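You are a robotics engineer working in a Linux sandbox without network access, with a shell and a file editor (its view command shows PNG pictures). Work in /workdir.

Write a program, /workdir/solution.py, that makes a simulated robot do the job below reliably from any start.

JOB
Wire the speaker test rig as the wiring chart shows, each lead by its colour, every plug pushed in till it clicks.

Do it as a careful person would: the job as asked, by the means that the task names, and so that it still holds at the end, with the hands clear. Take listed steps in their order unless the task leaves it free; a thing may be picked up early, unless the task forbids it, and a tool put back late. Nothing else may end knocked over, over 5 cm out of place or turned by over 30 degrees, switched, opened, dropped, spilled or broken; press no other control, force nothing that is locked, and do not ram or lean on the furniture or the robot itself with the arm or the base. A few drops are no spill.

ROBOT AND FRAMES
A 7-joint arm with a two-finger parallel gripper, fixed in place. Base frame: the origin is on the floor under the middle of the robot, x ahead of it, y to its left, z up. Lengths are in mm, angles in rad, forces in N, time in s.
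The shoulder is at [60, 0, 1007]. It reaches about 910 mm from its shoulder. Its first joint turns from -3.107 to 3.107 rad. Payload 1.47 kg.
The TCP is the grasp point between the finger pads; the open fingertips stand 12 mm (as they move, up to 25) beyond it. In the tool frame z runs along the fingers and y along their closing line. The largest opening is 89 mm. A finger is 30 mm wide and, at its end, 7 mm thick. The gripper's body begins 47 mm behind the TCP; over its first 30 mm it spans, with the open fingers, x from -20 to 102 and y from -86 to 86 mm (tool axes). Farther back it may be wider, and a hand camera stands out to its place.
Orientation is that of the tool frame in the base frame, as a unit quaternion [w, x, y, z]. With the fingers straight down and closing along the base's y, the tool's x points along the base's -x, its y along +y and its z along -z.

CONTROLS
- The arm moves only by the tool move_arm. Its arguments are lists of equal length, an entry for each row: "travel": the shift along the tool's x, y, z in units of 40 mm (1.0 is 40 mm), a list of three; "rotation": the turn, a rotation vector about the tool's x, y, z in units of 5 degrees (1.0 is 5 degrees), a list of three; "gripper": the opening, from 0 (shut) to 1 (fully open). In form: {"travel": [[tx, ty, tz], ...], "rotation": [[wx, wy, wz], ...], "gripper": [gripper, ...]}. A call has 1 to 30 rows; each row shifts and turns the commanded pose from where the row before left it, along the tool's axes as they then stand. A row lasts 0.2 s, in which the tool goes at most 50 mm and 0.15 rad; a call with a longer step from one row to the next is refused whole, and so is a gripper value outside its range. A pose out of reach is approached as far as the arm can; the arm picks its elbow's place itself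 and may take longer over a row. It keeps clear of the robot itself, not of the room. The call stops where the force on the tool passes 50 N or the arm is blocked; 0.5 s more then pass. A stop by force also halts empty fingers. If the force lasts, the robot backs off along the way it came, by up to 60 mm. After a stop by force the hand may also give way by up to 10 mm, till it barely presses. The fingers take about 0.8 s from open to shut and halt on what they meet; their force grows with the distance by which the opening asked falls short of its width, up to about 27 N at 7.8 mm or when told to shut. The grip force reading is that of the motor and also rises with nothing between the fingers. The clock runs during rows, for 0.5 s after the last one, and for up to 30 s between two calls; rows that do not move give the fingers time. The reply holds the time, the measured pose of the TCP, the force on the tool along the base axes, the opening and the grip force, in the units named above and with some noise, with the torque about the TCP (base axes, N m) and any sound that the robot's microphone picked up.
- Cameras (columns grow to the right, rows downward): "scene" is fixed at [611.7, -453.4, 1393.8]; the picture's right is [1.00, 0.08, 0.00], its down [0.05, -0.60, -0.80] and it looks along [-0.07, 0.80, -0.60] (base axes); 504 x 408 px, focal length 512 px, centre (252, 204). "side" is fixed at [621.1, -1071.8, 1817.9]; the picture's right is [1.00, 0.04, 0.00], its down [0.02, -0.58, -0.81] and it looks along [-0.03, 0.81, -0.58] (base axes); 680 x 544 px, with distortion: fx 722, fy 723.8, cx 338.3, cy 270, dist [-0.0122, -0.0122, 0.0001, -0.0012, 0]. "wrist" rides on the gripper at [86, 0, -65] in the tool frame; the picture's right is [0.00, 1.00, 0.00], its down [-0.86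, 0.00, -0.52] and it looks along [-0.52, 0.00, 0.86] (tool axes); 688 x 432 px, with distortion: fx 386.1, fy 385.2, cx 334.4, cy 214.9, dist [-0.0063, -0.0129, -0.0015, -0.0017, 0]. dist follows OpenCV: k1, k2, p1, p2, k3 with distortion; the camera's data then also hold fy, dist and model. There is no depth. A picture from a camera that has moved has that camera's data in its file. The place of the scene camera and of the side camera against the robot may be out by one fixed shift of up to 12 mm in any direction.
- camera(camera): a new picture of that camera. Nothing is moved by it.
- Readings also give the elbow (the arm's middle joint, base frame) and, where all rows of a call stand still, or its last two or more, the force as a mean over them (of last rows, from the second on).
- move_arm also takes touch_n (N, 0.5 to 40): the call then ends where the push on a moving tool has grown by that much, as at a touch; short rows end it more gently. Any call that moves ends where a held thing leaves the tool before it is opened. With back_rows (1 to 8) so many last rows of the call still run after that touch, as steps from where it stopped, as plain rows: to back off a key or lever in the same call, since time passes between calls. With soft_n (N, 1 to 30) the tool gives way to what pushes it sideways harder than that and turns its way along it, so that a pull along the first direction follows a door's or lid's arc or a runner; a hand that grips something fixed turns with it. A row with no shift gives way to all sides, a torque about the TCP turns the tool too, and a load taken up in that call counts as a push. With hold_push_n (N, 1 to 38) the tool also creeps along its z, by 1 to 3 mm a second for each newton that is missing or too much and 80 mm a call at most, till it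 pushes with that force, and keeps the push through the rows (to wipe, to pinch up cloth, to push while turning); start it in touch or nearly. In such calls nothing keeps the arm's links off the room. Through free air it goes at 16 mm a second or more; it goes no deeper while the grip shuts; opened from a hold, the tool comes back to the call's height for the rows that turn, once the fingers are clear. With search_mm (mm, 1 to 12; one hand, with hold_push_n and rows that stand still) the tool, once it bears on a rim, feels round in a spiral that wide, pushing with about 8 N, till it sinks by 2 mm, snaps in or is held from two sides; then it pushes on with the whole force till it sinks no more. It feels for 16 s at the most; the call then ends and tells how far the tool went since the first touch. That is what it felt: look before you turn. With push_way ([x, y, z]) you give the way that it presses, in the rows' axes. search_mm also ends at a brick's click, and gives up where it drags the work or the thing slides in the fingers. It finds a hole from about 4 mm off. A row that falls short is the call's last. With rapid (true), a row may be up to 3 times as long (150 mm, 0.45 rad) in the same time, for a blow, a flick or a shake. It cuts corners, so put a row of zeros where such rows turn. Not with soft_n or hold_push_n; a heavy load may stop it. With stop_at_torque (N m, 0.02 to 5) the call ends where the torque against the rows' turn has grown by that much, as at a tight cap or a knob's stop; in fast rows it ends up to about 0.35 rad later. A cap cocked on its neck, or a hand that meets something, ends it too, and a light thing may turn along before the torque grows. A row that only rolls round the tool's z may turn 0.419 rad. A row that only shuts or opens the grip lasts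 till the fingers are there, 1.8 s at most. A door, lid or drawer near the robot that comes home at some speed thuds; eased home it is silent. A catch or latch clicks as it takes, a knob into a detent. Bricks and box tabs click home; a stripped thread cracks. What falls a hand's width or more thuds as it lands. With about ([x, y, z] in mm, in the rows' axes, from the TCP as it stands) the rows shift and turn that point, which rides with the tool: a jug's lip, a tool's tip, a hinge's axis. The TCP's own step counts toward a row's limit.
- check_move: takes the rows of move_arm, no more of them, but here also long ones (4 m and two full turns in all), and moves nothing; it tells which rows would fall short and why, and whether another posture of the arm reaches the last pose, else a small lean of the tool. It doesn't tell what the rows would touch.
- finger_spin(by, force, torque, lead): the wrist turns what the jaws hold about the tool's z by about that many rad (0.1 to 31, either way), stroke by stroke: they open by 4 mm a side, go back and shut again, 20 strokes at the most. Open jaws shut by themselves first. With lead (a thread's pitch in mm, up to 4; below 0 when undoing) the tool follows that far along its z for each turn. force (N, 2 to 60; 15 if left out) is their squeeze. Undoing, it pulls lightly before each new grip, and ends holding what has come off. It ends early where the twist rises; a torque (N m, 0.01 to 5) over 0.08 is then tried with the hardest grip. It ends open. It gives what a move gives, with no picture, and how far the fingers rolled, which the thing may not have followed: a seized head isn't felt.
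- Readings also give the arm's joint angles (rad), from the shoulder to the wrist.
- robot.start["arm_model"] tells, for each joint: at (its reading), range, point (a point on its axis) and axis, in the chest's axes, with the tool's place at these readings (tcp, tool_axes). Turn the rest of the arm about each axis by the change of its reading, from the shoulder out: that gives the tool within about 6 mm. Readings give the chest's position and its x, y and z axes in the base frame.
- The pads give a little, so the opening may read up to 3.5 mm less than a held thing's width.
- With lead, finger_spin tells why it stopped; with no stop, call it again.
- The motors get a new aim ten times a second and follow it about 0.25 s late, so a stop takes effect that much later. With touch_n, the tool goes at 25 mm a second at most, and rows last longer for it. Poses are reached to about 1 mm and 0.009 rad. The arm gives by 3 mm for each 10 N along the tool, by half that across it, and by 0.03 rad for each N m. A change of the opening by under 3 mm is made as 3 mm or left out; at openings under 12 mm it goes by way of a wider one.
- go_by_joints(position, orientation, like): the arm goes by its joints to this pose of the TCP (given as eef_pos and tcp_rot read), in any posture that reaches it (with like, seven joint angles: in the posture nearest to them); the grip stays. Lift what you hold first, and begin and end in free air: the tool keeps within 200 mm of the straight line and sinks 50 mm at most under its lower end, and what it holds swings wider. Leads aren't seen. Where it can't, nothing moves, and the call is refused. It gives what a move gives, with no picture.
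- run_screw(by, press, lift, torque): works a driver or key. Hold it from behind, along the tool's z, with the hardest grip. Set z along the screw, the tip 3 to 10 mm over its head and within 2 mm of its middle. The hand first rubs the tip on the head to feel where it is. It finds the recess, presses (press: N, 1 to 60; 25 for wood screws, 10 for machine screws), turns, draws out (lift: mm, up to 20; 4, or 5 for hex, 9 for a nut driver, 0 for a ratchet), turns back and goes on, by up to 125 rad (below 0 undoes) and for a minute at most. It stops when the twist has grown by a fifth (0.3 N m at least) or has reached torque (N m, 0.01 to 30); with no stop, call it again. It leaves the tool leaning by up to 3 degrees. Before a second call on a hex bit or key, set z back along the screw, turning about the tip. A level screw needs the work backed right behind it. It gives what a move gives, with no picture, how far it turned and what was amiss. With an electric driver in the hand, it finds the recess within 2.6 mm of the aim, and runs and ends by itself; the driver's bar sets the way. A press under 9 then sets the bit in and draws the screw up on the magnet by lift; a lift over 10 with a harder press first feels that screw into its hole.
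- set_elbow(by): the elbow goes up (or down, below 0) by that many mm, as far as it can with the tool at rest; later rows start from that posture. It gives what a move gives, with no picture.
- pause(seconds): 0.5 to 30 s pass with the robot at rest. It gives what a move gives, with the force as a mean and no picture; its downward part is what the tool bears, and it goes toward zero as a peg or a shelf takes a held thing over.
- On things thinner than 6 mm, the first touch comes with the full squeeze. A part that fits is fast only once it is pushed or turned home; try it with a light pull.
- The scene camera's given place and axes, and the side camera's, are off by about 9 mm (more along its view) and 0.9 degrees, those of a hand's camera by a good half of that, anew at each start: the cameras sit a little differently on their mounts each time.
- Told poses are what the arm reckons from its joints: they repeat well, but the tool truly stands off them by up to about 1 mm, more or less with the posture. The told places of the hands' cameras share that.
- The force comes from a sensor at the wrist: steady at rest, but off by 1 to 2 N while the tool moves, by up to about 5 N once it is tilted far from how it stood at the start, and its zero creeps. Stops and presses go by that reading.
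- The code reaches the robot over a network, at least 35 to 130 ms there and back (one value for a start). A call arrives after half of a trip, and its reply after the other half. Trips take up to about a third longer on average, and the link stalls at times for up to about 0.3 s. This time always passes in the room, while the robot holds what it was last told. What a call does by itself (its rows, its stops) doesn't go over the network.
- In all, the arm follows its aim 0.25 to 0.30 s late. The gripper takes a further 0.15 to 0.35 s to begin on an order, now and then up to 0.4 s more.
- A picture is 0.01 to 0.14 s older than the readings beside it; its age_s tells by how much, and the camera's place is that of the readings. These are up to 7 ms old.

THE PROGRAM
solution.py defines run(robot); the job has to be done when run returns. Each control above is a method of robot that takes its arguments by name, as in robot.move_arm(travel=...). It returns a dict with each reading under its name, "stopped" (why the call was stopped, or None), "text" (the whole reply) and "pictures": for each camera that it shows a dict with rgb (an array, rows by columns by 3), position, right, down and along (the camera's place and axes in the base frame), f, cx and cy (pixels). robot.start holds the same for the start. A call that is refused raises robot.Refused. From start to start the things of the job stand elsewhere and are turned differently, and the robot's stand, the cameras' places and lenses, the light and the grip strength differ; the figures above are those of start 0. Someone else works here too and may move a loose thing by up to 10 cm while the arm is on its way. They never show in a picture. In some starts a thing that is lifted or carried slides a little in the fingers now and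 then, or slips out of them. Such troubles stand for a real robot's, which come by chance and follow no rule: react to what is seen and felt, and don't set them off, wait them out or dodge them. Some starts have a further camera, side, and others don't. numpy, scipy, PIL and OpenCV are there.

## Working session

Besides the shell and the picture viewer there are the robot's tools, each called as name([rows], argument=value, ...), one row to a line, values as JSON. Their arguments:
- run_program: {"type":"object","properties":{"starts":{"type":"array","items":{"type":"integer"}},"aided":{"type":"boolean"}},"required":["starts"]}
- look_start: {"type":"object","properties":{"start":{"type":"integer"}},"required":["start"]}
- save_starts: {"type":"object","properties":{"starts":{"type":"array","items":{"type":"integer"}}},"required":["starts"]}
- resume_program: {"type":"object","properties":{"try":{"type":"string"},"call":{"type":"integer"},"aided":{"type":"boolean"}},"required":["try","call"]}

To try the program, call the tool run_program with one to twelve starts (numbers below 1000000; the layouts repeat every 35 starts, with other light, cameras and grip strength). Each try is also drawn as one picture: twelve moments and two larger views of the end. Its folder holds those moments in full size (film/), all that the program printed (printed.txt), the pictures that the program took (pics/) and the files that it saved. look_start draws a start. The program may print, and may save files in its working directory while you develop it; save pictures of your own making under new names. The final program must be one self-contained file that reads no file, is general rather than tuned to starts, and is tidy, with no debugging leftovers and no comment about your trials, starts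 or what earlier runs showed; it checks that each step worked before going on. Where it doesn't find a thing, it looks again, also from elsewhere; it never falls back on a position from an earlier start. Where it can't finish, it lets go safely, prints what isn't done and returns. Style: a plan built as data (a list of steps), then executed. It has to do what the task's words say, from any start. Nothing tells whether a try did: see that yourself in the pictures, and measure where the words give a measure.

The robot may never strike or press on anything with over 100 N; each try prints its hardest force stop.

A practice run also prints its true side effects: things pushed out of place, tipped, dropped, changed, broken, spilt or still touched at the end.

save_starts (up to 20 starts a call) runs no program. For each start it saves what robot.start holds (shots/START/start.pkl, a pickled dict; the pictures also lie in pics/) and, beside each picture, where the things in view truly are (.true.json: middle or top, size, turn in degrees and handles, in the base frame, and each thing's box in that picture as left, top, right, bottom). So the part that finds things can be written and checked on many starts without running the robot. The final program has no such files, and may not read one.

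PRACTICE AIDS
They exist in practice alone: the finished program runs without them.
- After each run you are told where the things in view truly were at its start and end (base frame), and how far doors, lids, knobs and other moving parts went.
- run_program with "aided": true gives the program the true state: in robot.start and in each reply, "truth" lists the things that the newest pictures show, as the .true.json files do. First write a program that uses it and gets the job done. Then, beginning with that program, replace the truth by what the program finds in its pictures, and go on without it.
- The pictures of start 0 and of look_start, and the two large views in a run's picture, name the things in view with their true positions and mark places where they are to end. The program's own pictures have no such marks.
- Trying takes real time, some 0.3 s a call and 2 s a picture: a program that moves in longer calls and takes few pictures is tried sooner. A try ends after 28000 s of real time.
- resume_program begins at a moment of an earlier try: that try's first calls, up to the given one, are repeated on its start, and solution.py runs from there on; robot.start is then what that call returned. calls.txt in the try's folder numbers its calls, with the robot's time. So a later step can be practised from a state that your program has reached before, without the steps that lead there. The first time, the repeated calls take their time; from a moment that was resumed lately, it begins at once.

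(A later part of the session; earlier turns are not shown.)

```bash
cd /workdir && cat parts/p2_rig.py parts/p3_plugs.py
```

```text
class View:
    """One picture with its camera. The mount is a correction [turn, shift] in the camera's own axes."""

    def __init__(self, picture, mount=np.zeros(6)):
        self.rgb = np.asarray(picture["rgb"], np.float32)
        self.gray = self.rgb.mean(axis=2)
        self.told_place = np.array(picture["position"], float)
        left, _, right = np.linalg.svd(np.column_stack([picture["right"], picture["down"], picture["along"]]))
        self.told_axes = left @ right
        self.focal = np.array([picture["f"], picture.get("fy", picture["f"])], float)
        self.centre = np.array([picture["cx"], picture["cy"]], float)
        self.distortion = np.array(picture.get("dist", np.zeros(5)), float)
        self.set_mount(mount)

    def set_mount(self, mount):
        self.place = self.told_place + self.told_axes @ mount[3:]
        self.axes = self.told_axes @ turn(mount[:3])

    def pixels(self, points):
        local = (np.asarray(points) - self.place) @ self.axes
        depth = np.maximum(local[..., 2], 1e-3)
        x, y = np.clip(local[..., 0] / depth, -1.6, 1.6), np.clip(local[..., 1] / depth, -1.2, 1.2)
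        k1, k2, p1, p2, k3 = self.distortion
        r2 = x * x + y * y
        gain = 1 + r2 * (k1 + r2 * (k2 + r2 * k3))
        bent = np.stack([x * gain + 2 * p1 * x * y + p2 * (r2 + 2 * x * x),
                         y * gain + 2 * p2 * x * y + p1 * (r2 + 2 * y * y)], axis=-1)
        return bent * self.focal + self.centre

    def rays(self, pixels):
        matrix = np.array([[self.focal[0], 0, self.centre[0]], [0, self.focal[1], self.centre[1]], [0, 0, 1]])
        flat = cv2.undistortPoints(np.asarray(pixels, float).reshape(-1, 1, 2), matrix, self.distortion)[:, 0]
        return unit(np.c_[flat, np.ones(len(flat))] @ self.axes.T)

    def on_plane(self, pixels, point, normal):
        rays = self.rays(pixels)
        return self.place + rays * ((point - self.place) @ normal / (rays @ normal))[:, None]

    def shows(self, points, margin=2):
        at = self.pixels(points)
        return np.all((at >= margin) & (at < np.array(self.gray.shape[::-1]) - margin), axis=-1)

    def sample(self, image, points):
        """The image's values where these points appear."""
        at = self.pixels(points).astype(np.float32)
        flat = at.reshape(-1, 2)
        width = min(len(flat), 4096)
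        grid = np.resize(flat, (-(-len(flat) // width), width, 2))
        values = cv2.remap(image, grid, None, cv2.INTER_LINEAR, borderMode=cv2.BORDER_REPLICATE)
        return values.reshape(-1, *image.shape[2:])[:len(flat)].reshape(at.shape[:-1] + image.shape[2:])


class Rig:
    """The row of boxes: its frame and the places of its sockets."""

    def __init__(self, origin, heading):
        self.origin, self.heading = np.array(origin, float), heading
        self.ahead = direction(heading)
        self.right = np.cross(self.ahead, UP)
        self.axes = np.column_stack([self.right, self.ahead, UP])
        self.table = self.origin[2]
        self.sockets = self.at(SOCKET_U, 0.0, SOCKET_HEIGHT)

    def at(self, u, v, w):
        return self.origin + np.stack(np.broadcast_arrays(u, v, w), axis=-1) @ self.axes.T

    def local(self, points):
        return (points - self.origin) @ self.axes

    def pose(self, u, v, w, heading=0.0, tilt=0.0, roll=0.0):
        """A pose of the tool, its angles in degrees."""
        return self.at(u, v, w), hand_axes(self.heading + np.radians(heading), np.radians(tilt), np.radians(roll))

    def clearance(self, place, axes):
        """How far the hand stays off the boxes in this pose."""
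        u, v, w = self.local(place + HAND @ axes.T).T
        return min(np.max([left - u, u - right, -v, w - top], axis=0).min() for left, right, top in BOXES)


def dark_spots(view):
    """Pixels of small dark spots that have light all round them."""
    gray = cv2.GaussianBlur(view.gray, (0, 0), 0.7)
    shade = gray / (cv2.morphologyEx(gray, cv2.MORPH_CLOSE, np.ones((13, 13), np.uint8)) + 1)
    labels, count = ndimage.label(shade < 0.72)
    spots = []
    for number, box in enumerate(ndimage.find_objects(labels), 1):
        rows, columns = np.nonzero(labels[box] == number)
        if 4 <= len(rows) <= 130 and len(rows) > 0.5 * labels[box].size and max(labels[box].shape) <= 14:
            weight = 0.8 - shade[box][rows, columns]
            spots.append([np.average(columns, weights=weight) + box[1].start,
                          np.average(rows, weights=weight) + box[0].start])
    return np.array(spots).reshape(-1, 2)


def green_on_top(view, rig):
    """Whether the crossover's green lid is where this placing of the rig has it."""
    colour = view.sample(view.rgb, rig.at(np.linspace(-50, 50, 11)[:, None], [12.0, 25.0], 80.0))
    return np.mean(colour[..., 1] > 1.08 * colour[..., [0, 2]].max(axis=-1)) > 0.35


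def locate_rig(view):
    """Match the row of sockets to the dark spots of one picture. Their spacing gives the distance."""
    spots = dark_spots(view)
    if len(spots) < 5:
        return None
    rays = view.rays(spots)
    spots, rays = spots[rays[:, 2] < -0.2], rays[rays[:, 2] < -0.2]
    slopes = rays / -rays[:, 2:]
    found = []
    for first, second in ((1, 5), (3, 6), (2, 5), (0, 3), (4, 7)):
        span = slopes[None] - slopes[:, None]
        drop = (SOCKET_U[second] - SOCKET_U[first]) / (np.linalg.norm(span, axis=2) + 1e-9)
        facing = span[..., 0] * slopes[:, None, 1] - span[..., 1] * slopes[:, None, 0] > 0
        for i, j in zip(*np.nonzero(facing & (drop > 120) & (drop < 650))):
            right = unit(span[i, j])
            middle = view.place + slopes[i] * drop[i, j] - right * SOCKET_U[first]
            misses = np.linalg.norm(view.pixels(middle + SOCKET_U[:, None] * right)[:, None] - spots, axis=2)
            score = np.maximum(0, 1 - (misses.min(axis=1) / 3.5) ** 2).sum()
            if score > 5.2:
                found.append((score, middle - UP * SOCKET_HEIGHT, np.arctan2(right[0], -right[1])))
    for _, origin, heading in sorted(found, key=lambda match: -match[0]):
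        if green_on_top(view, Rig(origin, heading)):
            return Rig(origin, heading)
    return None


def see_socket(view, rig, index, reach=9.0):
    """The pixel of a socket's middle, or None where it isn't seen whole and free."""
    cell = 0.25
    steps = np.arange(-reach - 7, reach + 7.1, cell)
    grid = rig.sockets[index] + steps[None, :, None] * rig.right + steps[:, None, None] * UP
    if not view.shows(grid[::8, ::8]).all() or unit(rig.sockets[index] - view.place) @ rig.ahead < 0.4:
        return None
    patch = view.sample(view.gray, grid)
    across = np.arange(-7, 7.1, cell)
    radius = np.hypot(across[:, None], across)
    ring = (radius > SOCKET_RADIUS + 1.6) & (radius < 7)
    fit = cv2.matchTemplate(patch, (radius > SOCKET_RADIUS).astype(np.float32), cv2.TM_CCOEFF_NORMED)
    _, best, _, (column, row) = cv2.minMaxLoc(fit)
    window = (slice(row, row + len(across)), slice(column, column + len(across)))
    light, dark = np.median(patch[window][ring]), patch[window][radius < 1.5].mean()
    if best < 0.8 or dark > 0.7 * light or np.ptp(np.percentile(patch[window][ring], [2, 98])) > 0.45 * (light - dark):
        return None
    weight = np.clip((light - patch[window]) / (light - dark) - 0.25, 0, 0.5) * (radius < SOCKET_RADIUS + 2)
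    return view.pixels((grid[window] * weight[..., None]).sum(axis=(0, 1)) / weight.sum())


def calibrate(sightings, rig):
    """Fit the camera's mount and the rig's frame to sightings (view, socket numbers, pixels)."""
    scale = np.array([0.01, 0.01, 0.01, 1.0, 1.0, 1.0])

    def misses(x):
        sockets, errors = Rig(x[6:9], x[9] / 100).sockets, [x[:3] / 3, x[3:6] / 15]
        for view, numbers, pixels in sightings:
            view.set_mount(x[:6] * scale)
            errors.append((view.pixels(sockets[numbers]) - pixels).ravel())
        return np.concatenate(errors)

    fit = least_squares(misses, np.r_[np.zeros(6), rig.origin, rig.heading * 100], loss="soft_l1")
    return Rig(fit.x[6:9], fit.x[9] / 100), fit.x[:6] * scale, np.median(np.abs(fit.fun[6:]))


class Plug:
    """A plug's pose: the middle of its body's front and the way its pin points."""

    def __init__(self, front, axis, colour=None, likeness=1.0):
        self.front, self.axis, self.colour, self.likeness = front, axis, colour, likeness
        self.cable, self.free = None, np.inf
        self.heading = np.arctan2(axis[1], axis[0])
        self.across = unit(np.cross(UP, axis))

    def at(self, s, t=0.0):
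        s, t = np.broadcast_arrays(s, t)
        return self.front + s[..., None] * self.axis + t[..., None] * self.across

    def turned(self, angle):
        """The same plug, swung round the place where the fingers take it."""
        axis = turn(UP * angle) @ self.axis
        return Plug(self.at(-20.0) + 20 * axis, axis, self.colour)

    def outline(self, view, rings):
        """The corners of a part's outline in a picture. The part is given as (s, radius) of its rings."""
        angles = (np.arange(8) + 0.5) * np.pi / 4
        spokes = np.cos(angles)[:, None] * self.across + np.sin(angles)[:, None] * np.cross(self.axis, self.across)
        pixels = view.pixels(np.concatenate([self.at(s) + spokes * radius / np.cos(np.pi / 8) for s, radius in rings]))
        return pixels[cv2.convexHull(pixels.astype(np.float32), returnPoints=False)[:, 0]]


def gripped(colour):
    """A plug as the fingers take it from the table, in the tool's frame."""
    axes = hand_axes(0.0, TILT)
    return Plug(np.array([GRASP_BEHIND, 0.0, PLUG_RADIUS - FINGER_BELOW - 0.4]) @ axes, axes[0], colour)


def distinct(plugs):
    """One sighting for each plug, the clearest first."""
    kept = []
    for plug in sorted(plugs, key=lambda plug: -plug.likeness):
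        if all(np.linalg.norm(plug.at(-15) - other.at(-15)) > 12 for other in kept):
            kept.append(plug)
    return kept


def by_side(plugs):
    """Which of a lead's plugs would lie to the left and which to the right if its cable did not cross itself."""
    far = min(18, *(len(plug.cable) - 1 for plug in plugs))
    right = np.cross(sum(plug.front - plug.cable[far] for plug in plugs), UP)
    return {side: max(plugs, key=lambda plug: side * plug.cable[far] @ right) for side in (LEFT, RIGHT)}


def cover(corners, pixels):
    """How far a convex outline covers each of these pixels, from 0 to 1."""
    normals = unit((np.roll(corners, -1, axis=0) - corners + 1e-9) @ np.array([[0.0, -1.0], [1.0, 0.0]]))
    return np.clip(0.5 - (pixels @ normals.T - np.sum(normals * corners, axis=1)).max(axis=-1) / 2, 0, 1)


def ramp(value, none, full):
    return np.clip((value - none) / (full - none), 0, 1).astype(np.float32)


class Scene:
    """One picture of the table, sorted into the leads' colours by how it differs from the wood."""

    def __init__(self, view, rig):
        self.view, self.rig = view, rig
        table = rig.at(np.arange(-400.0, 255.0, 5.0)[:, None], np.arange(-225.0, -10.0, 5.0), 0.0)
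        shades = np.log(cv2.GaussianBlur(view.rgb, (0, 0), 0.7) + 4)
        shades -= np.median(view.sample(shades, table[view.shows(table)]), axis=0)
        wide = cv2.medianBlur(np.clip(128 + 80 * shades.mean(axis=2), 0, 255).astype(np.uint8), 91)
        red, green, blue = shades.transpose(2, 0, 1) - np.clip((wide.astype(np.float32) - 128) / 80, -0.5, 0.5)
        warm, cool, light = red - green, blue - red, (red + green + blue) / 3
        self.maps = {"red": ramp(warm, 0.2, 0.55), "blue": ramp(cool, 0.65, 1.05) * ramp(blue, -0.55, -0.2),
                     "yellow": ramp(green - blue, 0.15, 0.45) * ramp(warm, 0.45, 0.3),
                     "white": ramp(cool, 0.08, 0.21) * ramp(cool, 0.75, 0.55) * ramp(light, -0.3, -0.05)}
        dull = ramp(self.maps["red"] + self.maps["blue"] + self.maps["yellow"], 0.8, 0.3)
        self.black, self.metal = ramp(red, -0.55, -1.05) * ramp(blue, -0.1, -0.5), ramp(light, -0.1, -0.3) * dull

    def likeness(self, colour, cones, headings):
        """How much a plug of this colour shows with its black cone at these places, at these headings."""
        axes = direction(headings)

        def share(image, along, aside):
            s, t = (grid.ravel()[:, None] for grid in np.meshgrid(along, aside))
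            spots = cones[..., None, :] + (s - CONE_MIDDLE) * axes[..., None, :] + t * np.cross(UP, axes)[..., None, :]
            return (self.view.sample(image, spots) * self.view.shows(spots)).mean(axis=-1)

        paint, body = self.maps[colour], np.linspace(-26, -4, 6)
        flanks = np.minimum(share(paint, body, [-12.0, -14.0]), share(paint, body, [12.0, 14.0]))
        return ((share(paint, body, [-4.5, 0.0, 4.5]) - flanks) * share(self.black, [-37.0, -35.0, -33.0], [-1.0, 1.0])
                * (0.7 + 0.3 * share(self.metal, np.linspace(12, 26, 4), [0.0]))
                * (1 - share(self.black, [-36.0, -30.0], [-11.0, 11.0])))

    def refine(self, plug):
        """Fit the outlines of body, cone and pin of a plug that lies flat."""
        box = self.view.pixels(plug.at(np.array([-46.0, 36.0])[:, None], np.array([-13.0, 13.0]))).reshape(-1, 2)
        inside = np.zeros(self.black.shape, np.uint8)
        cv2.fillConvexPoly(inside, np.round(box[[0, 1, 3, 2]]).astype(np.int32), 1)
        rows, columns = np.nonzero(inside)
        pixels = np.c_[columns, rows].astype(float)
        paint, black, metal = (image[rows, columns] for image in (self.maps[plug.colour], self.black, self.metal))
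        cone_nearer = plug.axis @ (plug.front - self.view.place) > 0

        def moved(x):
            return Plug(plug.at(x[0], x[1]), direction(plug.heading + x[2] / 20), plug.colour, plug.likeness)

        def misses(x):
            body, cone, pin = (cover(moved(x).outline(self.view, part), pixels) for part in (BODY, CONE, PIN))
            body, cone, pin = ((body * (1 - cone), cone, pin * (1 - body)) if cone_nearer else
                               (body * (1 - pin), cone * (1 - body), pin))
            return np.r_[body - paint, cone - black, 0.5 * (pin - metal)]

        return moved(least_squares(misses, np.zeros(3), max_nfev=20, ftol=1e-5).x)

    def trace(self, plug):
        """Follow a plug's cable from its cone on, as far as it shows, and see for how far it is free of other leads."""
        paint = cv2.GaussianBlur(self.maps[plug.colour], (0, 0), 1.5)
        kinks, bends = (grid.ravel() for grid in np.meshgrid(np.linspace(-0.3, 0.3, 13), np.linspace(-0.2, 0.2, 11)))
        turns = kinks[:, None] + bends[:, None] * np.arange(6)
        path, heading = [plug.at(CONE[0][0]) - UP * 2], plug.heading + np.pi
        while len(path) < 28:
            arcs = path[-1] + np.cumsum(CABLE_STEP * direction(heading + turns), axis=1)
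            fits = (self.view.sample(paint, arcs) * self.view.shows(arcs)).mean(axis=1)
            best = np.argmax(fits - 2 * kinks ** 2 - 2 * bends ** 2)
            if fits[best] < 0.2:
                break
            path.append(arcs[best, 0])
            heading += kinks[best]
        plug.cable = np.array(path)
        others = np.max([image for colour, image in self.maps.items() if colour != plug.colour], axis=0) - self.maps[plug.colour]
        flanks = plug.at(np.arange(-40.0, -10.0, 2.0)[:, None], [-11.0, -9.0, 9.0, 11.0])
        covered = self.view.sample(others, np.linspace(plug.cable, np.r_[plug.cable[1:], plug.cable[-1:]], 5)) > 0.6
        if np.sum(self.view.sample(others, flanks) > 0.7) > 3:
            plug.free = 0.0
        elif covered.sum() > 2:
            plug.free = CABLE_STEP * covered.any(axis=0).argmax()
        return plug

    def sticks_out(self, socket, colour):
        """How far a plug of this colour stands out of its seat in a socket. None where none shows in it."""
        outs, plug = np.arange(-8.0, 30.0, 0.5), Plug(self.rig.sockets[socket], self.rig.ahead)

        def share(image, along):
            return self.view.sample(image, plug.at((along - outs[:, None])[..., None], [-1.5, 0.0, 1.5])).mean(axis=(1, 2))

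        fit = share(self.black, np.arange(-40.0, -29.0)) * share(self.maps[colour], np.arange(-24.0, -12.0))
        return np.average(outs, weights=np.maximum(0, fit - 0.7 * fit.max())) if fit.max() > 0.25 else None

    def plugs(self, colour):
        """The plugs of this colour that lie on the table, the clearest first."""
        grid = self.rig.at(np.arange(-480.0, TABLE_RIGHT, 1.5), np.arange(TABLE_FRONT, -6.0, 1.5)[:, None], PLUG_RADIUS)
        black = cv2.GaussianBlur(self.view.sample(self.black, grid) * self.view.shows(grid), (0, 0), 1.5)
        paint = cv2.blur(self.view.sample(self.maps[colour], grid), (17, 17))
        steep = unit(grid - self.view.place)[..., 2] < -0.5
        cones = grid[(black > 0.3) & (black >= cv2.dilate(black, np.ones((3, 3))) - 0.08) & (paint > 0.05) & steep]
        if len(cones) == 0:
            return []
        headings = np.radians(np.arange(0.0, 360.0, 5.0))
        bodies = cones[:, None] + 20 * direction(headings)
        scores = self.likeness(colour, cones[:, None], headings) * (self.rig.local(bodies)[..., 1] < -6)
        found = []
        while scores.max() > 0.55 and len(found) < 3:
            number, way = np.unravel_index(scores.argmax(), scores.shape)
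            axis = direction(headings[way])
            found.append(self.trace(self.refine(Plug(cones[number] - CONE_MIDDLE * axis, axis, colour, scores.max()))))
            scores[np.linalg.norm(cones - cones[number], axis=1) < 8] = 0
            for s in (-25.0, -15.0, -5.0):
                scores[np.linalg.norm(bodies - found[-1].at(s), axis=2) < 11] = 0
        return found


def fit_held(view, expected, backdrop):
    """The pose of the plug in the fingers, from the rim of its black cone and the front edge of its body.

    The plug is seen from behind, against a plain backdrop of this colour.
    """
    rgb = cv2.GaussianBlur(view.rgb, (0, 0), 0.5)
    bright = rgb.max(axis=2)
    tint = np.log((rgb + 8) / (backdrop + 8))
    shade = tint.mean(axis=2)
    foreign = np.tanh(np.hypot(4 * np.linalg.norm(tint - shade[..., None], axis=2), 1.5 * shade)).astype(np.float32)
    frame = np.column_stack([expected.axis, expected.across, np.cross(expected.axis, expected.across)])

    def ring(x, s, angles, radii):
        """Points round the plug when it is moved by x: ahead, aside and up at its cone, pitch and yaw."""
        axes = frame @ turn(np.radians(x[:, 3:]) @ [[0, -1, 0], [0, 0, 1]])
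        local = np.c_[np.full(len(angles), s - BODY[0][0]), radii * np.sin(angles), radii * np.cos(angles)]
        return (expected.at(BODY[0][0]) + x[:, :3] @ frame.T)[:, None] + local @ axes.transpose(0, 2, 1)

    def cone_edge(x):
        angles = np.radians(np.linspace(-90, 90, 19))
        inside, outside, level = (view.sample(bright, ring(x, CONE[1][0], angles, CONE[1][1] + by)) for by in (-0.35, 0.35, 1.2))
        return np.minimum((outside - inside) / (level + 10), 0.8).mean(axis=1)

    def front_edge(x):
        angles = np.radians([-56, -50, -44, -38, -32, -16, -10, -4, 4, 10, 16, 32, 38, 44, 50, 56])
        flats = 1 / np.cos((angles + np.pi / 8) % (np.pi / 4) - np.pi / 8)
        inside, outside, beyond = (ring(x, BODY[2][0], angles, (PLUG_RADIUS + by) * flats) for by in (-0.4, 0.4, 1.3))
        step = np.linalg.norm(view.sample(rgb, inside) - view.sample(rgb, outside), axis=2) / np.linalg.norm(backdrop)
        return np.exp(np.log(step + 0.01).mean(axis=1) / 2) * (1 - view.sample(foreign, beyond).mean(axis=1))

    def doubt(x):
        return 0.002 * np.sqrt(1 + (x / [0.4, 1.0, 2.0, 5.0, 0.3]) ** 2).sum(axis=1)

    def best(score, x, *steps):
        grid = x + np.stack(np.meshgrid(*steps, indexing="ij"), axis=-1).reshape(-1, 5)
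        return grid[np.argmax(score(grid) - doubt(grid))]

    x = best(cone_edge, np.zeros(5), np.arange(-12, 13, 3), np.arange(-3, 3.1, 0.5), np.arange(-10, 10, 0.35), 0, 0)
    x = best(front_edge, x, 0, 0, 0, np.arange(-24, 24, 0.5), [-1, 0, 1])
    for size in (1.0, 1.0, 0.5, 0.5, 0.25):
        x = best(lambda x: cone_edge(x) + front_edge(x), x,
                 *(size * np.linspace(-reach, reach, count) for reach, count in ((1.5, 7), (0.2, 3), (0.8, 9), (1, 5), (0.4, 3))))
    rear, front = (ring(x[None], s, np.zeros(1), 0.0)[0, 0] for s in (BODY[0][0], 0.0))
    return Plug(front, unit(front - rear), expected.colour, min(cone_edge(x[None])[0], front_edge(x[None])[0]))
```

```bash
cd /workdir && cat parts/p4_job.py
```

```text
class Job:
    """The steps of the job, and what is known about the rig and the leads."""

    def __init__(self, robot):
        self.robot, self.arm = robot, Arm(robot)
        self.rig, self.mount = None, np.zeros(6)
        self.filled, self.home, self.last_seen = {}, set(), {}
        self.held = None

    def look(self):
        return View(self.robot.camera(camera="wrist")["pictures"]["wrist"], self.mount)

    def strain(self, poses, side):
        return max(self.arm.joints.solve(place, axes, side)[1] for place, axes in poses)

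    def easiest(self, poses, easy=0.3):
        """Of poses that serve alike, the first that is easy, or else the least strained."""
        strains = []
        for pose in poses:
            strains.append(self.strain([pose], self.arm.side))
            if strains[-1] < easy:
                break
        return poses[int(np.argmin(strains))]

    def rise(self, height):
        u, v, w = self.rig.local(self.arm.place)
        if w < height - 5:
            self.arm.move(self.rig.at(u, min(v, -45.0), height))

    def take_side(self, side):
        """Swing the elbow over. The hand makes a whole turn as it does, so this is done high up."""
        if side != self.arm.side:
            self.rise(110)
            poses = [self.rig.pose(-60, -110, 310, heading) for heading in (0, 25, -25, 50, -50)]
            self.arm.go(*self.easiest(poses))
            self.arm.side = side
            self.arm.go(*self.easiest(poses))

    def find_rig(self):
        arm = self.arm
        for bearing, reach in ((28, 430), (45, 430), (10, 430), (28, 520), (28, 360), (62, 430), (-10, 430)):
            bearing, heading = np.radians(bearing), np.radians(bearing + 12)
            arm.go(direction(bearing) * 500 + UP * 1050, hand_axes(heading, np.radians(12)))
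            arm.move(direction(bearing) * reach + UP * 1030, hand_axes(heading, np.radians(28)), opening=0, rest=1)
            self.rig = locate_rig(self.look())
            if self.rig:
                return
        raise Trouble("the rig was not found")

    def calibrate(self):
        sightings = []
        for pose in CALIBRATION_POSES:
            self.arm.go(*self.rig.pose(*pose))
            view = self.look()
            seen = {number: see_socket(view, self.rig, number) for number in range(len(SOCKETS))}
            seen = {number: pixel for number, pixel in seen.items() if pixel is not None}
            if seen:
                sightings.append((view, list(seen), np.array(list(seen.values()))))
        if len(sightings) < 5:
            raise Trouble("too few sockets were seen")
        self.rig, self.mount, miss = calibrate(sightings, self.rig)
        if miss > 1.5:
            raise Trouble("the sockets do not fit the rig's layout")
        return miss

    def loose(self, scene, colour):
        """The plugs of a colour in a picture that lie on the table and are in no socket."""
        def is_in(plug, socket):
            pixel = scene.view.pixels(plug.at(CONE_MIDDLE))
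            cone = self.rig.sockets[socket] + CONE_MIDDLE * self.rig.ahead
            return np.linalg.norm(scene.view.on_plane(pixel, cone, UP)[0] - cone) < 9

        return [plug for plug in scene.plugs(colour) if not any(is_in(plug, socket) for socket in self.filled)]

    def survey(self, colour):
        """Look from above till the lead's loose plugs are found. Gives them by their side."""
        wanted = 2 - list(self.filled.values()).count(colour)
        near = self.last_seen.get(colour, 0.0)
        stations = [(np.clip(near, -260, 170), -115)]
        stations += sorted(((u, v) for u in (-260, -60, 150) for v in (-80, -140)), key=lambda at: abs(at[0] - near))
        found = []
        self.rise(110)
        for u, v in stations:
            self.arm.go(*self.easiest([self.rig.pose(u, v - back, 200, heading, tilt) for heading in (0, 20, -20, 40, -40)
                                       for back, tilt in ((0, -12), (35, 0))]))
            scene = Scene(self.look(), self.rig)
            for other in scene.maps:
                plugs = self.loose(scene, other)
                clear = [self.rig.local(plug.front)[0] for plug in plugs if plug.likeness > CLEAR]
                if clear:
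                    self.last_seen[other] = np.mean(clear)
                if other == colour:
                    found = distinct(found + plugs)[:wanted]
            if len(found) == wanted and found[-1].likeness > CLEAR:
                break
        if not found:
            raise Trouble(f"no loose {colour} plug was found")
        return by_side(found)

    def grasp_pose(self, plug, lift=0.0, ahead=0.0):
        return plug.at(ahead - GRASP_BEHIND) + UP * (FINGER_BELOW - PLUG_RADIUS + lift), hand_axes(plug.heading, TILT)

    def hover(self, plug, skew):
        """Look again from close by, till the plug lies where it was last seen."""
        for _ in range(3):
            self.arm.go(*self.grasp_pose(plug.turned(skew), 85))
            before = plug
            near = self.loose(Scene(self.look(), self.rig), plug.colour)
            plug = min(near, key=lambda other: np.linalg.norm(other.front - before.front), default=None)
            if plug is None or np.linalg.norm(plug.at(-15) - before.at(-15)) > 25 or plug.axis @ before.axis < 0.9:
                raise Trouble(f"the {before.colour} plug is no longer there")
            if np.linalg.norm(plug.front - before.front) < 8 and plug.axis @ before.axis > 0.993:
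                break
        return plug

    def feel(self, plug, ahead):
        """Lower the open fingers on both sides of the plug till they touch. Gives how far above the table that is."""
        arm = self.arm
        arm.move(*self.grasp_pose(plug, 6, ahead), step=4, touch_n=4)
        if not arm.reply["stopped"]:
            arm.move(*self.grasp_pose(plug, -4, ahead), step=0.8, touch_n=2)
        arm.shift(UP * (0.4 + FINGER_ARC * (arm.reply["opening"] - GRASP_OPENING)))
        return self.rig.local(arm.place)[2] - FINGER_BELOW

    def comb(self, plug):
        """Come down at the pin and draw the fingers back along the plug, which clears the cables that cross it."""
        arm = self.arm
        for ahead in (COMB, COMB / 2):
            if self.rig.clearance(*self.grasp_pose(plug, 0, ahead)) > 2:
                arm.shift(UP * 35, step=12)
                arm.move(*self.grasp_pose(plug, 40, ahead))
                if self.feel(plug, ahead) < 3:
                    arm.shift(UP * 0.4 - plug.axis * ahead, step=2.5, rest=1, touch_n=8)
                    return True
        return False

    def take(self, plug, goal):
        """Grip the plug by its flats, with the fingertips just off the table, in a posture that also reaches the goal."""
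        arm = self.arm
        cost, side, skew = self.plan_grasp(plug, [goal], 24)
        if cost == np.inf:
            raise Awkward(f"the {plug.colour} plug is out of reach", plug)
        self.take_side(side)
        arm.move(opening=GRASP_OPENING + 35 * abs(skew))
        plug = self.hover(plug, skew)
        arm.go(*self.grasp_pose(plug.turned(skew), 40))
        if self.feel(plug.turned(skew), 0.0) > 4.3 and not self.comb(plug.turned(skew)):
            raise Awkward(f"something lies across the {plug.colour} plug", plug)
        arm.move(opening=0, rest=1)
        if not 11.5 < arm.reply["opening"] < 16:
            raise Trouble(f"the fingers did not close on the {plug.colour} plug's flats")
        self.held = gripped(plug.colour)

    def check_hold(self):
        if self.arm.reply["opening"] < 11:
            raise Trouble(f"the {self.held.colour} plug slipped out")

    def hanging_pose(self, u, clearance):
        """An easy pose in which the lead hangs free, its lower plug over u and so far off the table."""
        poses = []
        for tilt, heading in ((22, 0), (10, 0), (32, 0), (0, 0), (10, 15), (-12, 0), (0, 20), (-12, 20), (-12, 35),
                              (40, 0), (22, -20), (10, -30)):
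            place, axes = self.rig.pose(u, -120, HANG + clearance + 0.65 * (tilt - 22), heading, tilt)
            poses.append((place + direction(self.rig.heading + np.radians(heading)) * (70 - 0.6 * tilt), axes))
        return self.easiest(poses)

    def carry(self, u, hold):
        """Lift the lead till it hangs, take it across, and lower it so that the held plug comes over u."""
        arm, rig = self.arm, self.rig
        self.rise(100)
        first, last = rig.local(arm.place)[0], u - 60 * hold
        for at in np.linspace(first, last, 2 + int(abs(last - first) / 250)):
            arm.glide(*self.hanging_pose(at, 28))
            self.check_hold()
        arm.glide(*self.hanging_pose(last, -25))
        arm.glide(*self.easiest([rig.pose(u, -80, 100, heading, 22) for heading in (0, 15, -15, 30)]))
        self.check_hold()

    def check_landing(self, land, hold):
        """See that the free plug has come to lie beside the held one, where it can be gripped later."""
        rig, colour = self.rig, self.held.colour
        self.arm.go(*self.easiest([rig.pose(land, -80, 110, heading, 5) for heading in (0, 15, -15, 30)]))
        for plug in self.loose(Scene(self.look(), rig), colour):
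            u, v, _ = rig.local(plug.front)
            if 45 < (land - u) * hold < 170 and v < -50 and plug.axis @ rig.ahead > 0.35:
                return
        raise Awkward(f"the {colour} lead has not unfolded")

    def lay_down(self):
        arm = self.arm
        u, v, w = self.rig.local(arm.place)
        arm.move(self.rig.at(u, min(v - 15, -90), 45), step=12)
        arm.shift(UP * (FINGER_BELOW + 0.5 - 45), step=1.5, touch_n=3)
        self.let_go()

    def let_go(self):
        arm = self.arm
        arm.move(opening=GRASP_OPENING, rest=1)
        self.held = None
        if self.rig.local(arm.place)[1] > -36:
            arm.reach(arm.place - self.rig.ahead * 10, arm.axes, step=10)
        arm.shift(UP * 30, step=15)

    def in_hand(self):
        return Plug(self.arm.place + self.arm.axes @ self.held.front, self.arm.axes @ self.held.axis, self.held.colour)

    def socket_pose(self, mouth, depth, lift=0.0):
        """The tool's pose that holds the plug in line with a socket, its tip so deep in."""
        axes = hand_axes(self.rig.heading, np.arctan2(self.held.axis[2], -self.held.axis[0]))
        return mouth + self.rig.ahead * depth + UP * lift - axes @ self.held.at(PIN_LENGTH), axes

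    def see_held(self, socket):
        """Measure the plug in the fingers and the socket's mouth in one picture."""
        arm, rig, view = self.arm, self.rig, self.look()
        angles = np.linspace(0, 2 * np.pi, 24)[:, None]
        face = view.sample(view.rgb, rig.sockets[socket] + 6.5 * (np.cos(angles) * UP + np.sin(angles) * rig.right))
        self.held = gripped(self.held.colour)
        plug = fit_held(view, self.in_hand(), np.median(face, axis=0))
        if plug.likeness < 0.1:
            raise Trouble(f"the {plug.colour} plug does not show between the fingers")
        if abs(np.arctan2(*(plug.axis @ arm.axes * [-1, 1, 1])[[2, 0]]) - TILT) > np.radians(13):
            raise Trouble(f"the {plug.colour} plug is askew in the fingers")
        self.held = Plug((plug.front - arm.place) @ arm.axes, plug.axis @ arm.axes, plug.colour)
        pixel = see_socket(view, rig, socket, 4.0)
        return rig.sockets[socket] if pixel is None else view.on_plane(pixel, rig.origin, rig.ahead)[0]

    def line_up(self, socket):
        """Hold the plug just short of the socket. Gives the place of the socket's mouth."""
        arm, mouth = self.arm, self.rig.sockets[socket]
        self.rise(100)
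        arm.go(*self.socket_pose(mouth, -24, 45))
        for _ in range(3):
            place, axes = self.socket_pose(mouth, -24, -3)
            if np.linalg.norm(place - arm.place) < 3.5:
                break
            arm.move(place, axes, rest=2)
            self.check_hold()
            mouth = self.see_held(socket)
        return mouth

    def depth(self):
        return self.rig.local(self.in_hand().at(PIN_LENGTH))[1]

    def enter(self, mouth):
        """Bring the pin into the socket, trying round the expected place where it meets the front."""
        arm, rig = self.arm, self.rig
        for up, right in ENTRY_TRIES:
            arm.reach(*self.socket_pose(mouth + up * UP + right * rig.right, -6), step=8)
            self.check_hold()
            rest = arm.force()
            arm.shift(rig.ahead * 18, step=1.0, rest=2, touch_n=7)
            if self.depth() > 8:
                return rest
            arm.shift(-rig.ahead * 5, step=5)
        raise Trouble("the pin did not enter the socket")

    def push_home(self, rest, last=-FINGER_AHEAD, limit=30.0, stride=4.0):
        """Push on in short steps, giving way to the sides, till the click, the last v or the limit of force."""
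        arm, rig, clicks = self.arm, self.rig, self.arm.clicks
        for _ in range(30):
            aside, push, down = (arm.force() - rest) @ rig.axes * [1, -1, 1]
            room = last - rig.local(arm.place)[1]
            if arm.clicks > clicks or push > limit or room < 0.3:
                break
            give = np.clip(0.15 * np.array([aside, 0.0, down]), -0.8, 0.8)
            step = np.clip(min(room / 2, (limit + 10 - push) / 5), 1.5, stride)
            arm.shift(rig.axes @ give + rig.ahead * step, step=2.0, rest=2)
        reached = rig.local(arm.place)[1]
        arm.shift(-rig.ahead * max(0.0, 0.12 * (push - 3)), rest=2)
        return arm.clicks > clicks, reached

    def push_from_behind(self, mouth):
        """Fork the fingers round the cone and push on the back of the body. Gives how far the plug still sticks out."""
        arm, rig = self.arm, self.rig
        seated = mouth + rig.ahead * (BODY[0][0] - FINGER_AHEAD) + UP * (FINGER_CORNER_BELOW - 0.5)
        for back in (12, 22, 32):
            arm.move(opening=GRASP_OPENING, rest=1)
            arm.reach(seated - rig.ahead * back, hand_axes(rig.heading, TILT), step=6)
            arm.move(opening=FORK_OPENING, rest=2)
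            if arm.reply["opening"] < FORK_OPENING + 2:
                break
        end = rig.local(seated)[1]
        clicked, reached = self.push_home(arm.force(), end + 5, 42, 2.2)
        if not clicked and reached > end + 4:
            raise Trouble("the plug is not in its socket")
        return 0.0 if clicked else max(0.0, end - reached)

    def push_by_flats(self, mouth, out):
        """Grip a plug that sticks out so far anew, which sets it straight, and push again."""
        arm, rig = self.arm, self.rig
        arm.move(opening=GRASP_OPENING, rest=1)
        arm.reach(mouth - rig.ahead * (out + GRASP_BEHIND + 2) + UP * (FINGER_BELOW - PLUG_RADIUS), arm.axes, step=6)
        rest = arm.force()
        arm.move(opening=0, rest=2)
        return self.push_home(rest)[0]

    def press_in(self, mouth):
        """Get a plug home that sits part of the way in a tight socket."""
        for _ in range(3):
            out = self.push_from_behind(mouth)
            if out == 0 or self.push_by_flats(mouth, out):
                return
        raise Trouble("the plug did not click")

    def insert(self, socket):
        mouth = self.line_up(socket)
        rest = self.enter(mouth)
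        self.filled[socket], self.last_seen[self.held.colour], self.held = self.held.colour, SOCKET_U[socket], None
        clicked, _ = self.push_home(rest)
        if not clicked:
            self.press_in(mouth)
        self.home.add(socket)
        self.let_go()

    def recover(self, trouble):
        """After a step went wrong: put down what the fingers still hold, and shift a plug that lies awkwardly."""
        if self.held and self.arm.reply["opening"] > 2:
            self.lay_down()
        elif self.rig:
            self.let_go()
        if isinstance(trouble, Awkward):
            self.draw_out(trouble.plug)

    def plan_grasp(self, plug, goals, most):
        """The cost, the elbow's side and the angle by which the fingers turn the plug as they close, for the best grasp."""
        skews = [skew for skew in np.radians(sorted(range(-most, most + 1, 8), key=abs))
                 if min(self.rig.clearance(*self.grasp_pose(plug.turned(skew), lift)) for lift in (0, 40, 85)) > 3]
        options = [(np.inf, 0, 0)]
        for side in (self.arm.side, -self.arm.side):
            for skew in skews:
                strain = self.strain([self.grasp_pose(plug.turned(skew), lift) for lift in (0, 85)] + goals, side)
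                options.append((strain + 3 * abs(skew) + 0.4 * (side != self.arm.side), side, skew))
                if strain < 0.4:
                    break
            if min(options)[0] < 0.6:
                break
        return min(options)

    def pinch(self, point, axis):
        """Close the fingers on a piece of a lead that runs this way, at whatever angle they get to it.

        Gives the heading along the piece that the fingers now lie along, or None where they caught nothing.
        """
        arm = self.arm
        for way in (axis, -axis):
            piece = Plug(point + 20 * way, way)
            cost, side, skew = self.plan_grasp(piece, [], 56)
            if cost < np.inf:
                self.rise(110)
                self.take_side(side)
                arm.go(*self.grasp_pose(piece.turned(skew), 85))
                arm.move(*self.grasp_pose(piece.turned(skew), 40), opening=GRASP_OPENING + 35 * abs(skew))
                if self.feel(piece.turned(skew), 0.0) < 15:
                    arm.move(opening=0, rest=1)
                    if 2 < arm.reply["opening"] < 17:
                        return piece.heading
                self.let_go()
                break
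        return None

    def draw_out(self, plug):
        """Pinch an awkward plug, or else its cable, and draw it to where it can be gripped."""
        arm, rig = self.arm, self.rig
        spine = np.r_[plug.at(np.arange(-5.0, CONE[0][0], -CABLE_STEP)), plug.cable]
        for number in range(3, len(spine) - 2, 4):
            u, v, _ = rig.local(spine[number])
            if v > -75 and any(abs(u - SOCKET_U[socket]) < 45 for socket in self.filled):
                continue
            along = self.pinch(rig.at(u, v, PLUG_RADIUS), unit((spine[number - 2] - spine[number + 2]) * [1, 1, 0]))
            if along is not None:
                u = np.clip(rig.local(spine[min(number + 10, len(spine) - 1)])[0], -290, 190)
                headings = sorted(range(-80, 81, 20), key=lambda heading: -np.cos(np.radians(heading) + plug.heading - along))
                arm.shift(UP * 7)
                arm.move(*self.easiest([rig.pose(u, -120 - 2.5 * number, 42, heading, 22) for heading in headings], 1.0),
                         step=8, touch_n=8)
                arm.shift(-UP * 12, step=3, touch_n=3)
                self.let_go()
                break

    def move_lead(self, plug, hold, middle):
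        """Lift a lead by this plug and lay it down anew."""
        u = middle + 48 * hold
        self.take(plug, self.rig.pose(u, -100, 30, 0, 22))
        self.carry(u, hold)
        self.lay_down()
        self.last_seen[plug.colour] = middle

    def clear_away(self, colour, hold, middle):
        """Move a lead that lies too far to the right, or under another one on the side by which it is to be lifted."""
        side = 0
        for _ in range(3):
            plugs = self.survey(colour)
            tips = self.rig.local([plug.at(PIN_LENGTH) for plug in plugs.values()])[:, 0]
            cable = self.rig.local(np.concatenate([plug.cable for plug in plugs.values()]))[:, 0]
            if tips.mean() < middle + 45 and max(*tips, *cable) < middle + 105 and plugs[hold].free == np.inf:
                break
            side = -side or (hold if plugs[hold].free > 80 else -hold)
            self.move_lead(plugs[side], side, middle)

    def plug_first(self, colour, hold, socket, land):
        """Put a lead's first plug in. A lead that lies awkwardly is first laid down anew by its other plug."""
        if socket in self.filled:
            return self.inspect(socket, colour)
        try:
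            self.take(self.survey(colour)[hold], self.rig.pose(SOCKET_U[socket], -30, 56, 0, 22))
            self.carry(land, hold)
            self.check_landing(land, hold)
        except Awkward as awkward:
            if self.held:
                self.carry(land - 62 * hold, hold)
                self.lay_down()
                self.last_seen[colour] = land - 110 * hold
            self.move_lead(self.survey(colour)[-hold], -hold, land - 110 * hold)
            raise Trouble(awkward)
        self.insert(socket)

    def plug_second(self, colour, socket):
        if socket in self.filled:
            return self.inspect(socket, colour)
        self.take(self.survey(colour)[LEFT], self.rig.pose(SOCKET_U[socket], -30, 56, 0, 22))
        self.insert(socket)

    def inspect(self, socket, colour):
        """See that a plug is home in its socket, and put that right where it isn't."""
        for aside, heading in ((0, 0), (-45, -15), (45, 15)):
            self.rise(110)
            self.arm.go(*self.easiest([self.rig.pose(SOCKET_U[socket] + aside, -75, 190, heading + more, 0)
                                       for more in (0, 15, -15, 30)]))
            out = Scene(self.look(), self.rig).sticks_out(socket, colour)
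            if out is not None:
                break
        else:
            self.filled.pop(socket, None)
            self.home.discard(socket)
            return self.plug_second(colour, socket)
        self.filled[socket] = colour
        if out > 3 or socket not in self.home:
            self.arm.go(*self.rig.pose(SOCKET_U[socket], -65 - max(out, 0), 100, 0, 22))
            self.press_in(self.rig.sockets[socket])
            self.home.add(socket)
            self.let_go()
        return out


CALIBRATION_POSES = [(0, -130, 220, 0, 20, 0), (-130, -110, 150, -15, 20, 0), (-100, -70, 100, 0, 25, 20),
                     (-100, -50, 150, 10, -5, -15), (0, -60, 100, 0, 22, 0), (30, -70, 130, 0, 30, -25),
                     (120, -80, 100, 0, 22, 0), (170, -110, 140, 40, 20, 0), (60, -110, 200, 0, 0, 20),
                     (0, -120, 120, 0, 35, 0)]
PLAN = [("find_rig",), ("calibrate",), ("clear_away", "white", RIGHT, -295), ("clear_away", "red", LEFT, -30),
        ("plug_first", "blue", LEFT, 4, -30), ("plug_second", "blue", 6),
        ("plug_first", "red", LEFT, 5, 70), ("plug_second", "red", 7),
        ("plug_first", "yellow", RIGHT, 3, -10), ("plug_second", "yellow", 2),
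        ("plug_first", "white", RIGHT, 1, -110), ("plug_second", "white", 0)]
PLAN += [("inspect", socket, colour) for socket, colour in enumerate("white white yellow yellow blue red blue red".split())]


def run(robot):
    job = Job(robot)
    for name, *details in PLAN:
        for attempt in range(5):
            try:
                getattr(job, name)(*details)
                break
            except Trouble as trouble:
                print(trouble)
                job.recover(trouble)
        else:
            return
```

```bash
cd /workdir && cat parts/dev.py parts/dev2.py sm.sh t17.py t16.py edit.py mkres.py; ls; ls tries 2>/dev/null | tail -30
```

```text
import pickle,sys,time as _time,traceback
LOG=[]; OUT=open('log.txt','w')
np.set_printoptions(suppress=True,linewidth=220,precision=1)
def say(*a): OUT.write(' '.join(map(str,a))+'\n'); OUT.flush()
def keep(**k): LOG.append(k)
def dump(): pickle.dump(LOG,open('log.pkl','wb'))
_Job,_Arm,_run=Job,Arm,run
JOB=[None]
def tplug(t):
    y,p=np.radians(t['yaw']+90),np.radians(t.get('tilt',90)); ax=direction(y)*np.sin(p)-UP*np.cos(p)
    return Plug(np.array(t['centre'])+5*ax,ax,t['name'].split()[0])
def show(rig,p): return '(%.0f,%.0f,%.0f h%.0f p%.0f)'%(*rig.local(p.front),np.degrees(wrap(p.heading-rig.heading)),np.degrees(np.arcsin(p.axis[2])))
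class Arm(_Arm):
    calls=0
    def note(self,reply):
        r=_Arm.note(self,reply); j=JOB[0]; Arm.calls+=1
        who=[f.name for f in traceback.extract_stack()[:-1] if f.name not in('move','shift','hop','note','wrapped','reach')][-1]
        short=reply.get('out of reach, approached as far as the arm can')
        if j and j.rig:
            if short or (reply.get('heard') and (who,reply['heard'])!=('push_home','snap')) or (reply.get('stopped') and who not in('feel','lay_down')): say('   !',who,'call',Arm.calls-1,j.rig.local(self.place),(reply.get('stopped') or '')[:60].replace('the force on the tool changed by as much as','touch'),short or '',reply.get('heard') or '')
            keep(tag='move',who=who,call=Arm.calls-1,at=j.rig.local(self.place),force=self.force()@j.rig.axes,opening=reply['opening'],angles=self.angles,heard=reply.get('heard'),stopped=reply.get('stopped'))
        return r
    def hop(self,*a):
        ok=_Arm.hop(self,*a)
        if not ok: Arm.calls+=1; say('   ! hop refused',a[0],a[2])
        return ok
    def go(self,*a,**k):
        ok=_Arm.go(self,*a,**k)
        if not ok: say('   ! go failed',a[0],self.place,self.angles)
        return ok
class Job(_Job):
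    def __init__(self,robot): _Job.__init__(self,robot); JOB[0]=self; self.truth=[]
    def look(self):
        rep=self.robot.camera(camera='wrist'); Arm.calls+=1; pic=rep['pictures']['wrist']
        self.truth=[tplug(t) for t in rep.get('truth') or [] if t['name'].endswith(' plug')]
        who=[f.name for f in traceback.extract_stack()[:-1] if f.name!='wrapped'][-1]
        keep(tag='look',who=who,call=Arm.calls-1,pic=pic,place=self.arm.place,axes=self.arm.axes,opening=self.arm.reply['opening'],truth=rep.get('truth'),mount=self.mount,rig=self.rig and (self.rig.origin,self.rig.heading),filled=dict(self.filled),held=self.held and (self.held.front,self.held.axis,self.held.colour))
        return View(pic,self.mount)
def trace(name,after=None):
    f=getattr(Job,name)
    def wrapped(self,*a,**k):
        if not after: say(name,*[x for x in a if isinstance(x,(int,str))],'call',Arm.calls-1,'t',self.arm.reply['time'])
        try: r=f(self,*a,**k)
        except Trouble as t: say('  TROUBLE in',name,t); raise
        if after: after(self,r,*a)
        return r
    setattr(Job,name,wrapped)
def run(robot):
    try: _run(robot)
    finally:
        say('end; filled',JOB[0].filled,'calls',Arm.calls); dump()
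def after_held(s,r,k):
    p=s.in_hand(); t=min(s.truth,key=lambda q:np.linalg.norm(q.front-p.front),default=None)
    n=Plug(np.array([-(GRASP_BEHIND*np.cos(TILT)-21.8*np.sin(TILT)),0,GRASP_BEHIND*np.sin(TILT)+21.8*np.cos(TILT)]),np.array([-np.cos(TILT),0,np.sin(TILT)]))
    say('  held tip-nom',s.arm.axes@(s.held.at(30)-n.at(30))@s.rig.axes,'p%.0f'%np.degrees(np.arcsin(s.held.axis[2])-TILT),*(['tip-true',(p.at(30)-t.at(30))@s.rig.axes,'dp%.1f'%np.degrees(p.axis[2]-t.axis[2])] if t else []),'sock',(r-s.rig.sockets[k])@s.rig.axes)
trace('see_held',after_held)
for n in ('clear_away','move_lead','plug_first','plug_second','push_from_behind','push_by_flats','recover','draw_out'): trace(n)
trace('comb',lambda s,r,p:say('  ! combed',r,s.rig.local(s.arm.place),s.arm.force()))
trace('inspect',lambda s,r,k,c:say('inspect',k,c,r and round(r,1)))
trace('calibrate',lambda s,r:say('calibrated',r.round(2),s.rig.origin,np.degrees(s.rig.heading).round(1),s.mount*[100,100,100,1,1,1]))
trace('survey',lambda s,r,c:say('  found',*[show(s.rig,p)+'%.2f n%d%s'%(p.likeness,len(p.cable),' FREE%.0f'%p.free if p.free<1e3 else '') for p in r.values()],'| true',*[show(s.rig,p) for p in s.truth if p.colour==c and p.front[2]<765]))
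trace('take',lambda s,r,p,g:say('  took at',s.rig.local(s.arm.place),s.arm.reply['opening'],s.arm.reply['gripper_force'],'side',s.arm.side))
def after_push(s,r,rest,*a):
    M=[]
    for l in LOG[::-1]:
        if l['who']!='push_home': M.append(l); break
        M.append(l)
    M=M[::-1]
    say('  pushed',r[0],s.rig.local(s.arm.place),'gave',(M[-1]['at']-M[0]['at'])[[0,2]],[int(round(-(l['force']-rest@s.rig.axes)[1])) for l in M[-10:]])
trace('push_home',after_push)
_loose=Job.loose
def loose(self,scene,colour):
    r=_loose(self,scene,colour)
    if sys._getframe(1).f_code.co_name=='check_landing': say('  landed',*[show(self.rig,p)+'%.2f'%p.likeness for p in r])
    return r
Job.loose=loose
trace('check_landing',lambda *a:None)
for d in /workdir/runs/$1*; do echo "== ${d##*_} filled $(tail -n 30 $d/log.txt | grep 'end;' | grep -o ':' | wc -l)"; grep -E '!|TROUBLE in (take|survey|see_held|push|check)|FREE|False|behind|flats |recover|draw_out' $d/log.txt | cut -c1-${2:-140} | head -${3:-14}; grep 'took' $d/log.txt | tr -d '[]' | awk '$5>30.6{print "   high",$0}'; done
import sys,pickle,glob,numpy as np
from final import *
for f in sorted(glob.glob('runs/%s*/log.pkl'%sys.argv[1])):
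    S=[l for l in pickle.load(open(f,'rb')) if l['tag']=='look' and l['who']=='survey']
    out=[]
    for l in S[:int(sys.argv[2])]:
        rig=Rig(*l['rig']); s=Scene(View(l['pic'],l['mount']),rig)
        out.append(' '.join('%s%.0f:%.0f'%(c[0],rig.local(p.front)[0],p.free) for c in s.maps for p in s.plugs(c) if p.free<1e3))
    print(f.split('/')[1],' | '.join(out))
import sys,pickle,glob,cv2,numpy as np,time
from final import *
T=[]
for a in sys.argv[1:]:
    run,calls=a.split(':'); n=-1
    for l in pickle.load(open(glob.glob('runs/%s'%run)[0]+'/log.pkl','rb')):
        if l['tag']!='look': continue
        n+=l['who']=='survey'
        if (l['who'] in calls.split(',') or str(l['call']) in calls.split(',') or (l['who']=='survey' and 's%d'%n in calls.split(','))):
            rig=Rig(*l['rig']); v=View(l['pic'],l['mount']); s=Scene(v,rig)
            im=np.ascontiguousarray(np.asarray(l['pic']['rgb'])[...,::-1])
            for c in s.maps:
                for p in s.plugs(c):
                    cv2.circle(im,tuple(int(round(x)) for x in v.pixels(p.cable[-1])),5,(255,0,255),1)
                    cv2.circle(im,tuple(int(round(x)) for x in v.pixels(p.at(34))),3,(0,0,0) if p.free<1e3 else (0,255,0),-1)
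            im=np.ascontiguousarray(im[::-1,::-1][110:]); cv2.putText(im,'%s %d'%(run,l['call']),(5,15),0,0.5,(0,0,0),2); T.append(cv2.resize(im,None,fx=0.75,fy=0.75,interpolation=cv2.INTER_AREA))
while len(T)%3: T.append(T[0]*0)
cv2.imwrite('tmp/a.png',np.vstack([np.hstack(T[i:i+3]) for i in range(0,len(T),3)]))
def load(n): return open('/workdir/parts/%s.py'%n).read()
def save(n,t): open('/workdir/parts/%s.py'%n,'w').write(t)
def sub(n,a,b):
    t=load(n); assert t.count(a)==1,(t.count(a),a); save(n,t.replace(a,b))
def rep(name,new,n='p4_job'):
    j=load(n); a=j.index('    def %s('%name)
    b=min([k for k in (j.find('\n    def ',a+5),j.find('\n\n\n',a)+1) if k>0]+[len(j)])
    save(n,j[:a]+(new.strip('\n')+'\n'+j[b:] if new.strip() else j[b+1:]))
"""mkres.py RUN CALL 'plan expression' [extra file] -> builds a solution that resumes with that try's rig"""
import sys,pickle,glob,os
run=glob.glob('runs/%s*'%sys.argv[1])[0]; call=int(sys.argv[2])
L=pickle.load(open(run+'/log.pkl','rb'))
looks=[l for l in L if l['tag']=='look']; l=looks[-1]
filled=[x for x in looks if x['call']>=call][0]['filled']
ang=[x for x in L if x['tag']=='move' and x['call']<=call][-1]['angles']
open('x_res.py','w').write('''
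_init=Job.__init__
def init(self,robot):
    _init(self,robot); self.rig=Rig(%r,%r); self.mount=np.array(%r); self.filled=%r; self.home=set(self.filled); self.arm.side=%d; Arm.calls=%d
Job.__init__=init
%s
PLAN=%s
'''%(l['rig'][0].tolist(),float(l['rig'][1]),l['mount'].tolist(),filled,1 if ang[2]<0 else -1,call+1,open(sys.argv[4]).read() if len(sys.argv)>4 else '',sys.argv[3]))
os.system('sh build.sh x_res.py'); print(filled,ang)
__pycache__
build.sh
cam.py
devlib.py
edit.py
ev.py
evh.py
exp1.py
exp2.py
exp3.py
exp4.py
exp5.py
exp6.py
exp7.py
final.py
kin.py
looks.py
m1.py
mkres.py
mont.py
mv.py
parts
parts_v1
parts_v2
pics
runs
shots
sm.sh
snaps.py
solution.py
start0
t1.py
t10.py
t11.py
t12.py
t13.py
t14.py
t15.py
t16.py
t17.py
t2.py
t3.py
t4.py
t5.py
t6.py
t7.py
t8.py
t9.py
tmp
x_force.py
x_ph1.py
x_res.py
x_snap.py
zoomheld.py
```

```bash
cd /workdir && cp -r parts parts_v3 && sh sm.sh 024 150 12; python3 t17.py 024 2
```

```text
== start13 filled 0
== start17 filled 0
== start21 filled 0
== start22 filled 0
== start26 filled 0
   ! hop refused [422.2 309.9 896.1] [ 2.   0.1 -1.3  2.4  0.3  0.4  3. ]
== start27 filled 0
== start28 filled 0
== start29 filled 0
== start31 filled 0
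== start32 filled 0
== start4 filled 0
== start7 filled 0
024_start13 r-4:70 w42:60 | 
024_start17 w95:55 | 
024_start21 b173:0 w102:50 | 
024_start22 b166:0 w100:45 | 
024_start26 b159:75 w101:60 | r-8:30
024_start27 r-79:75 b191:0 b146:60 y-138:55 w87:0 | r-80:75 b-340:0 b-325:105 y-138:55
024_start28 r-80:120 r-30:115 y-142:25 | r-82:125 r-31:115 b172:0 b230:0 y-143:25
024_start29 y-171:100 y-131:30 | y-172:100 y-131:30
024_start31 r1:60 b223:0 | r66:0
024_start32 b167:0 | y-195:50
024_start4 r-66:65 | r-66:65
024_start7 r-1:130 r-50:70 | r-1:130 r-50:70
```

```bash
cd /workdir && python3 t16.py 024_start27:s0,s1,s2 024_start28:s0,s1 024_start13:s0 024_start17:s0 024_start26:s0 024_start31:s0
```

```text
(no output)
```

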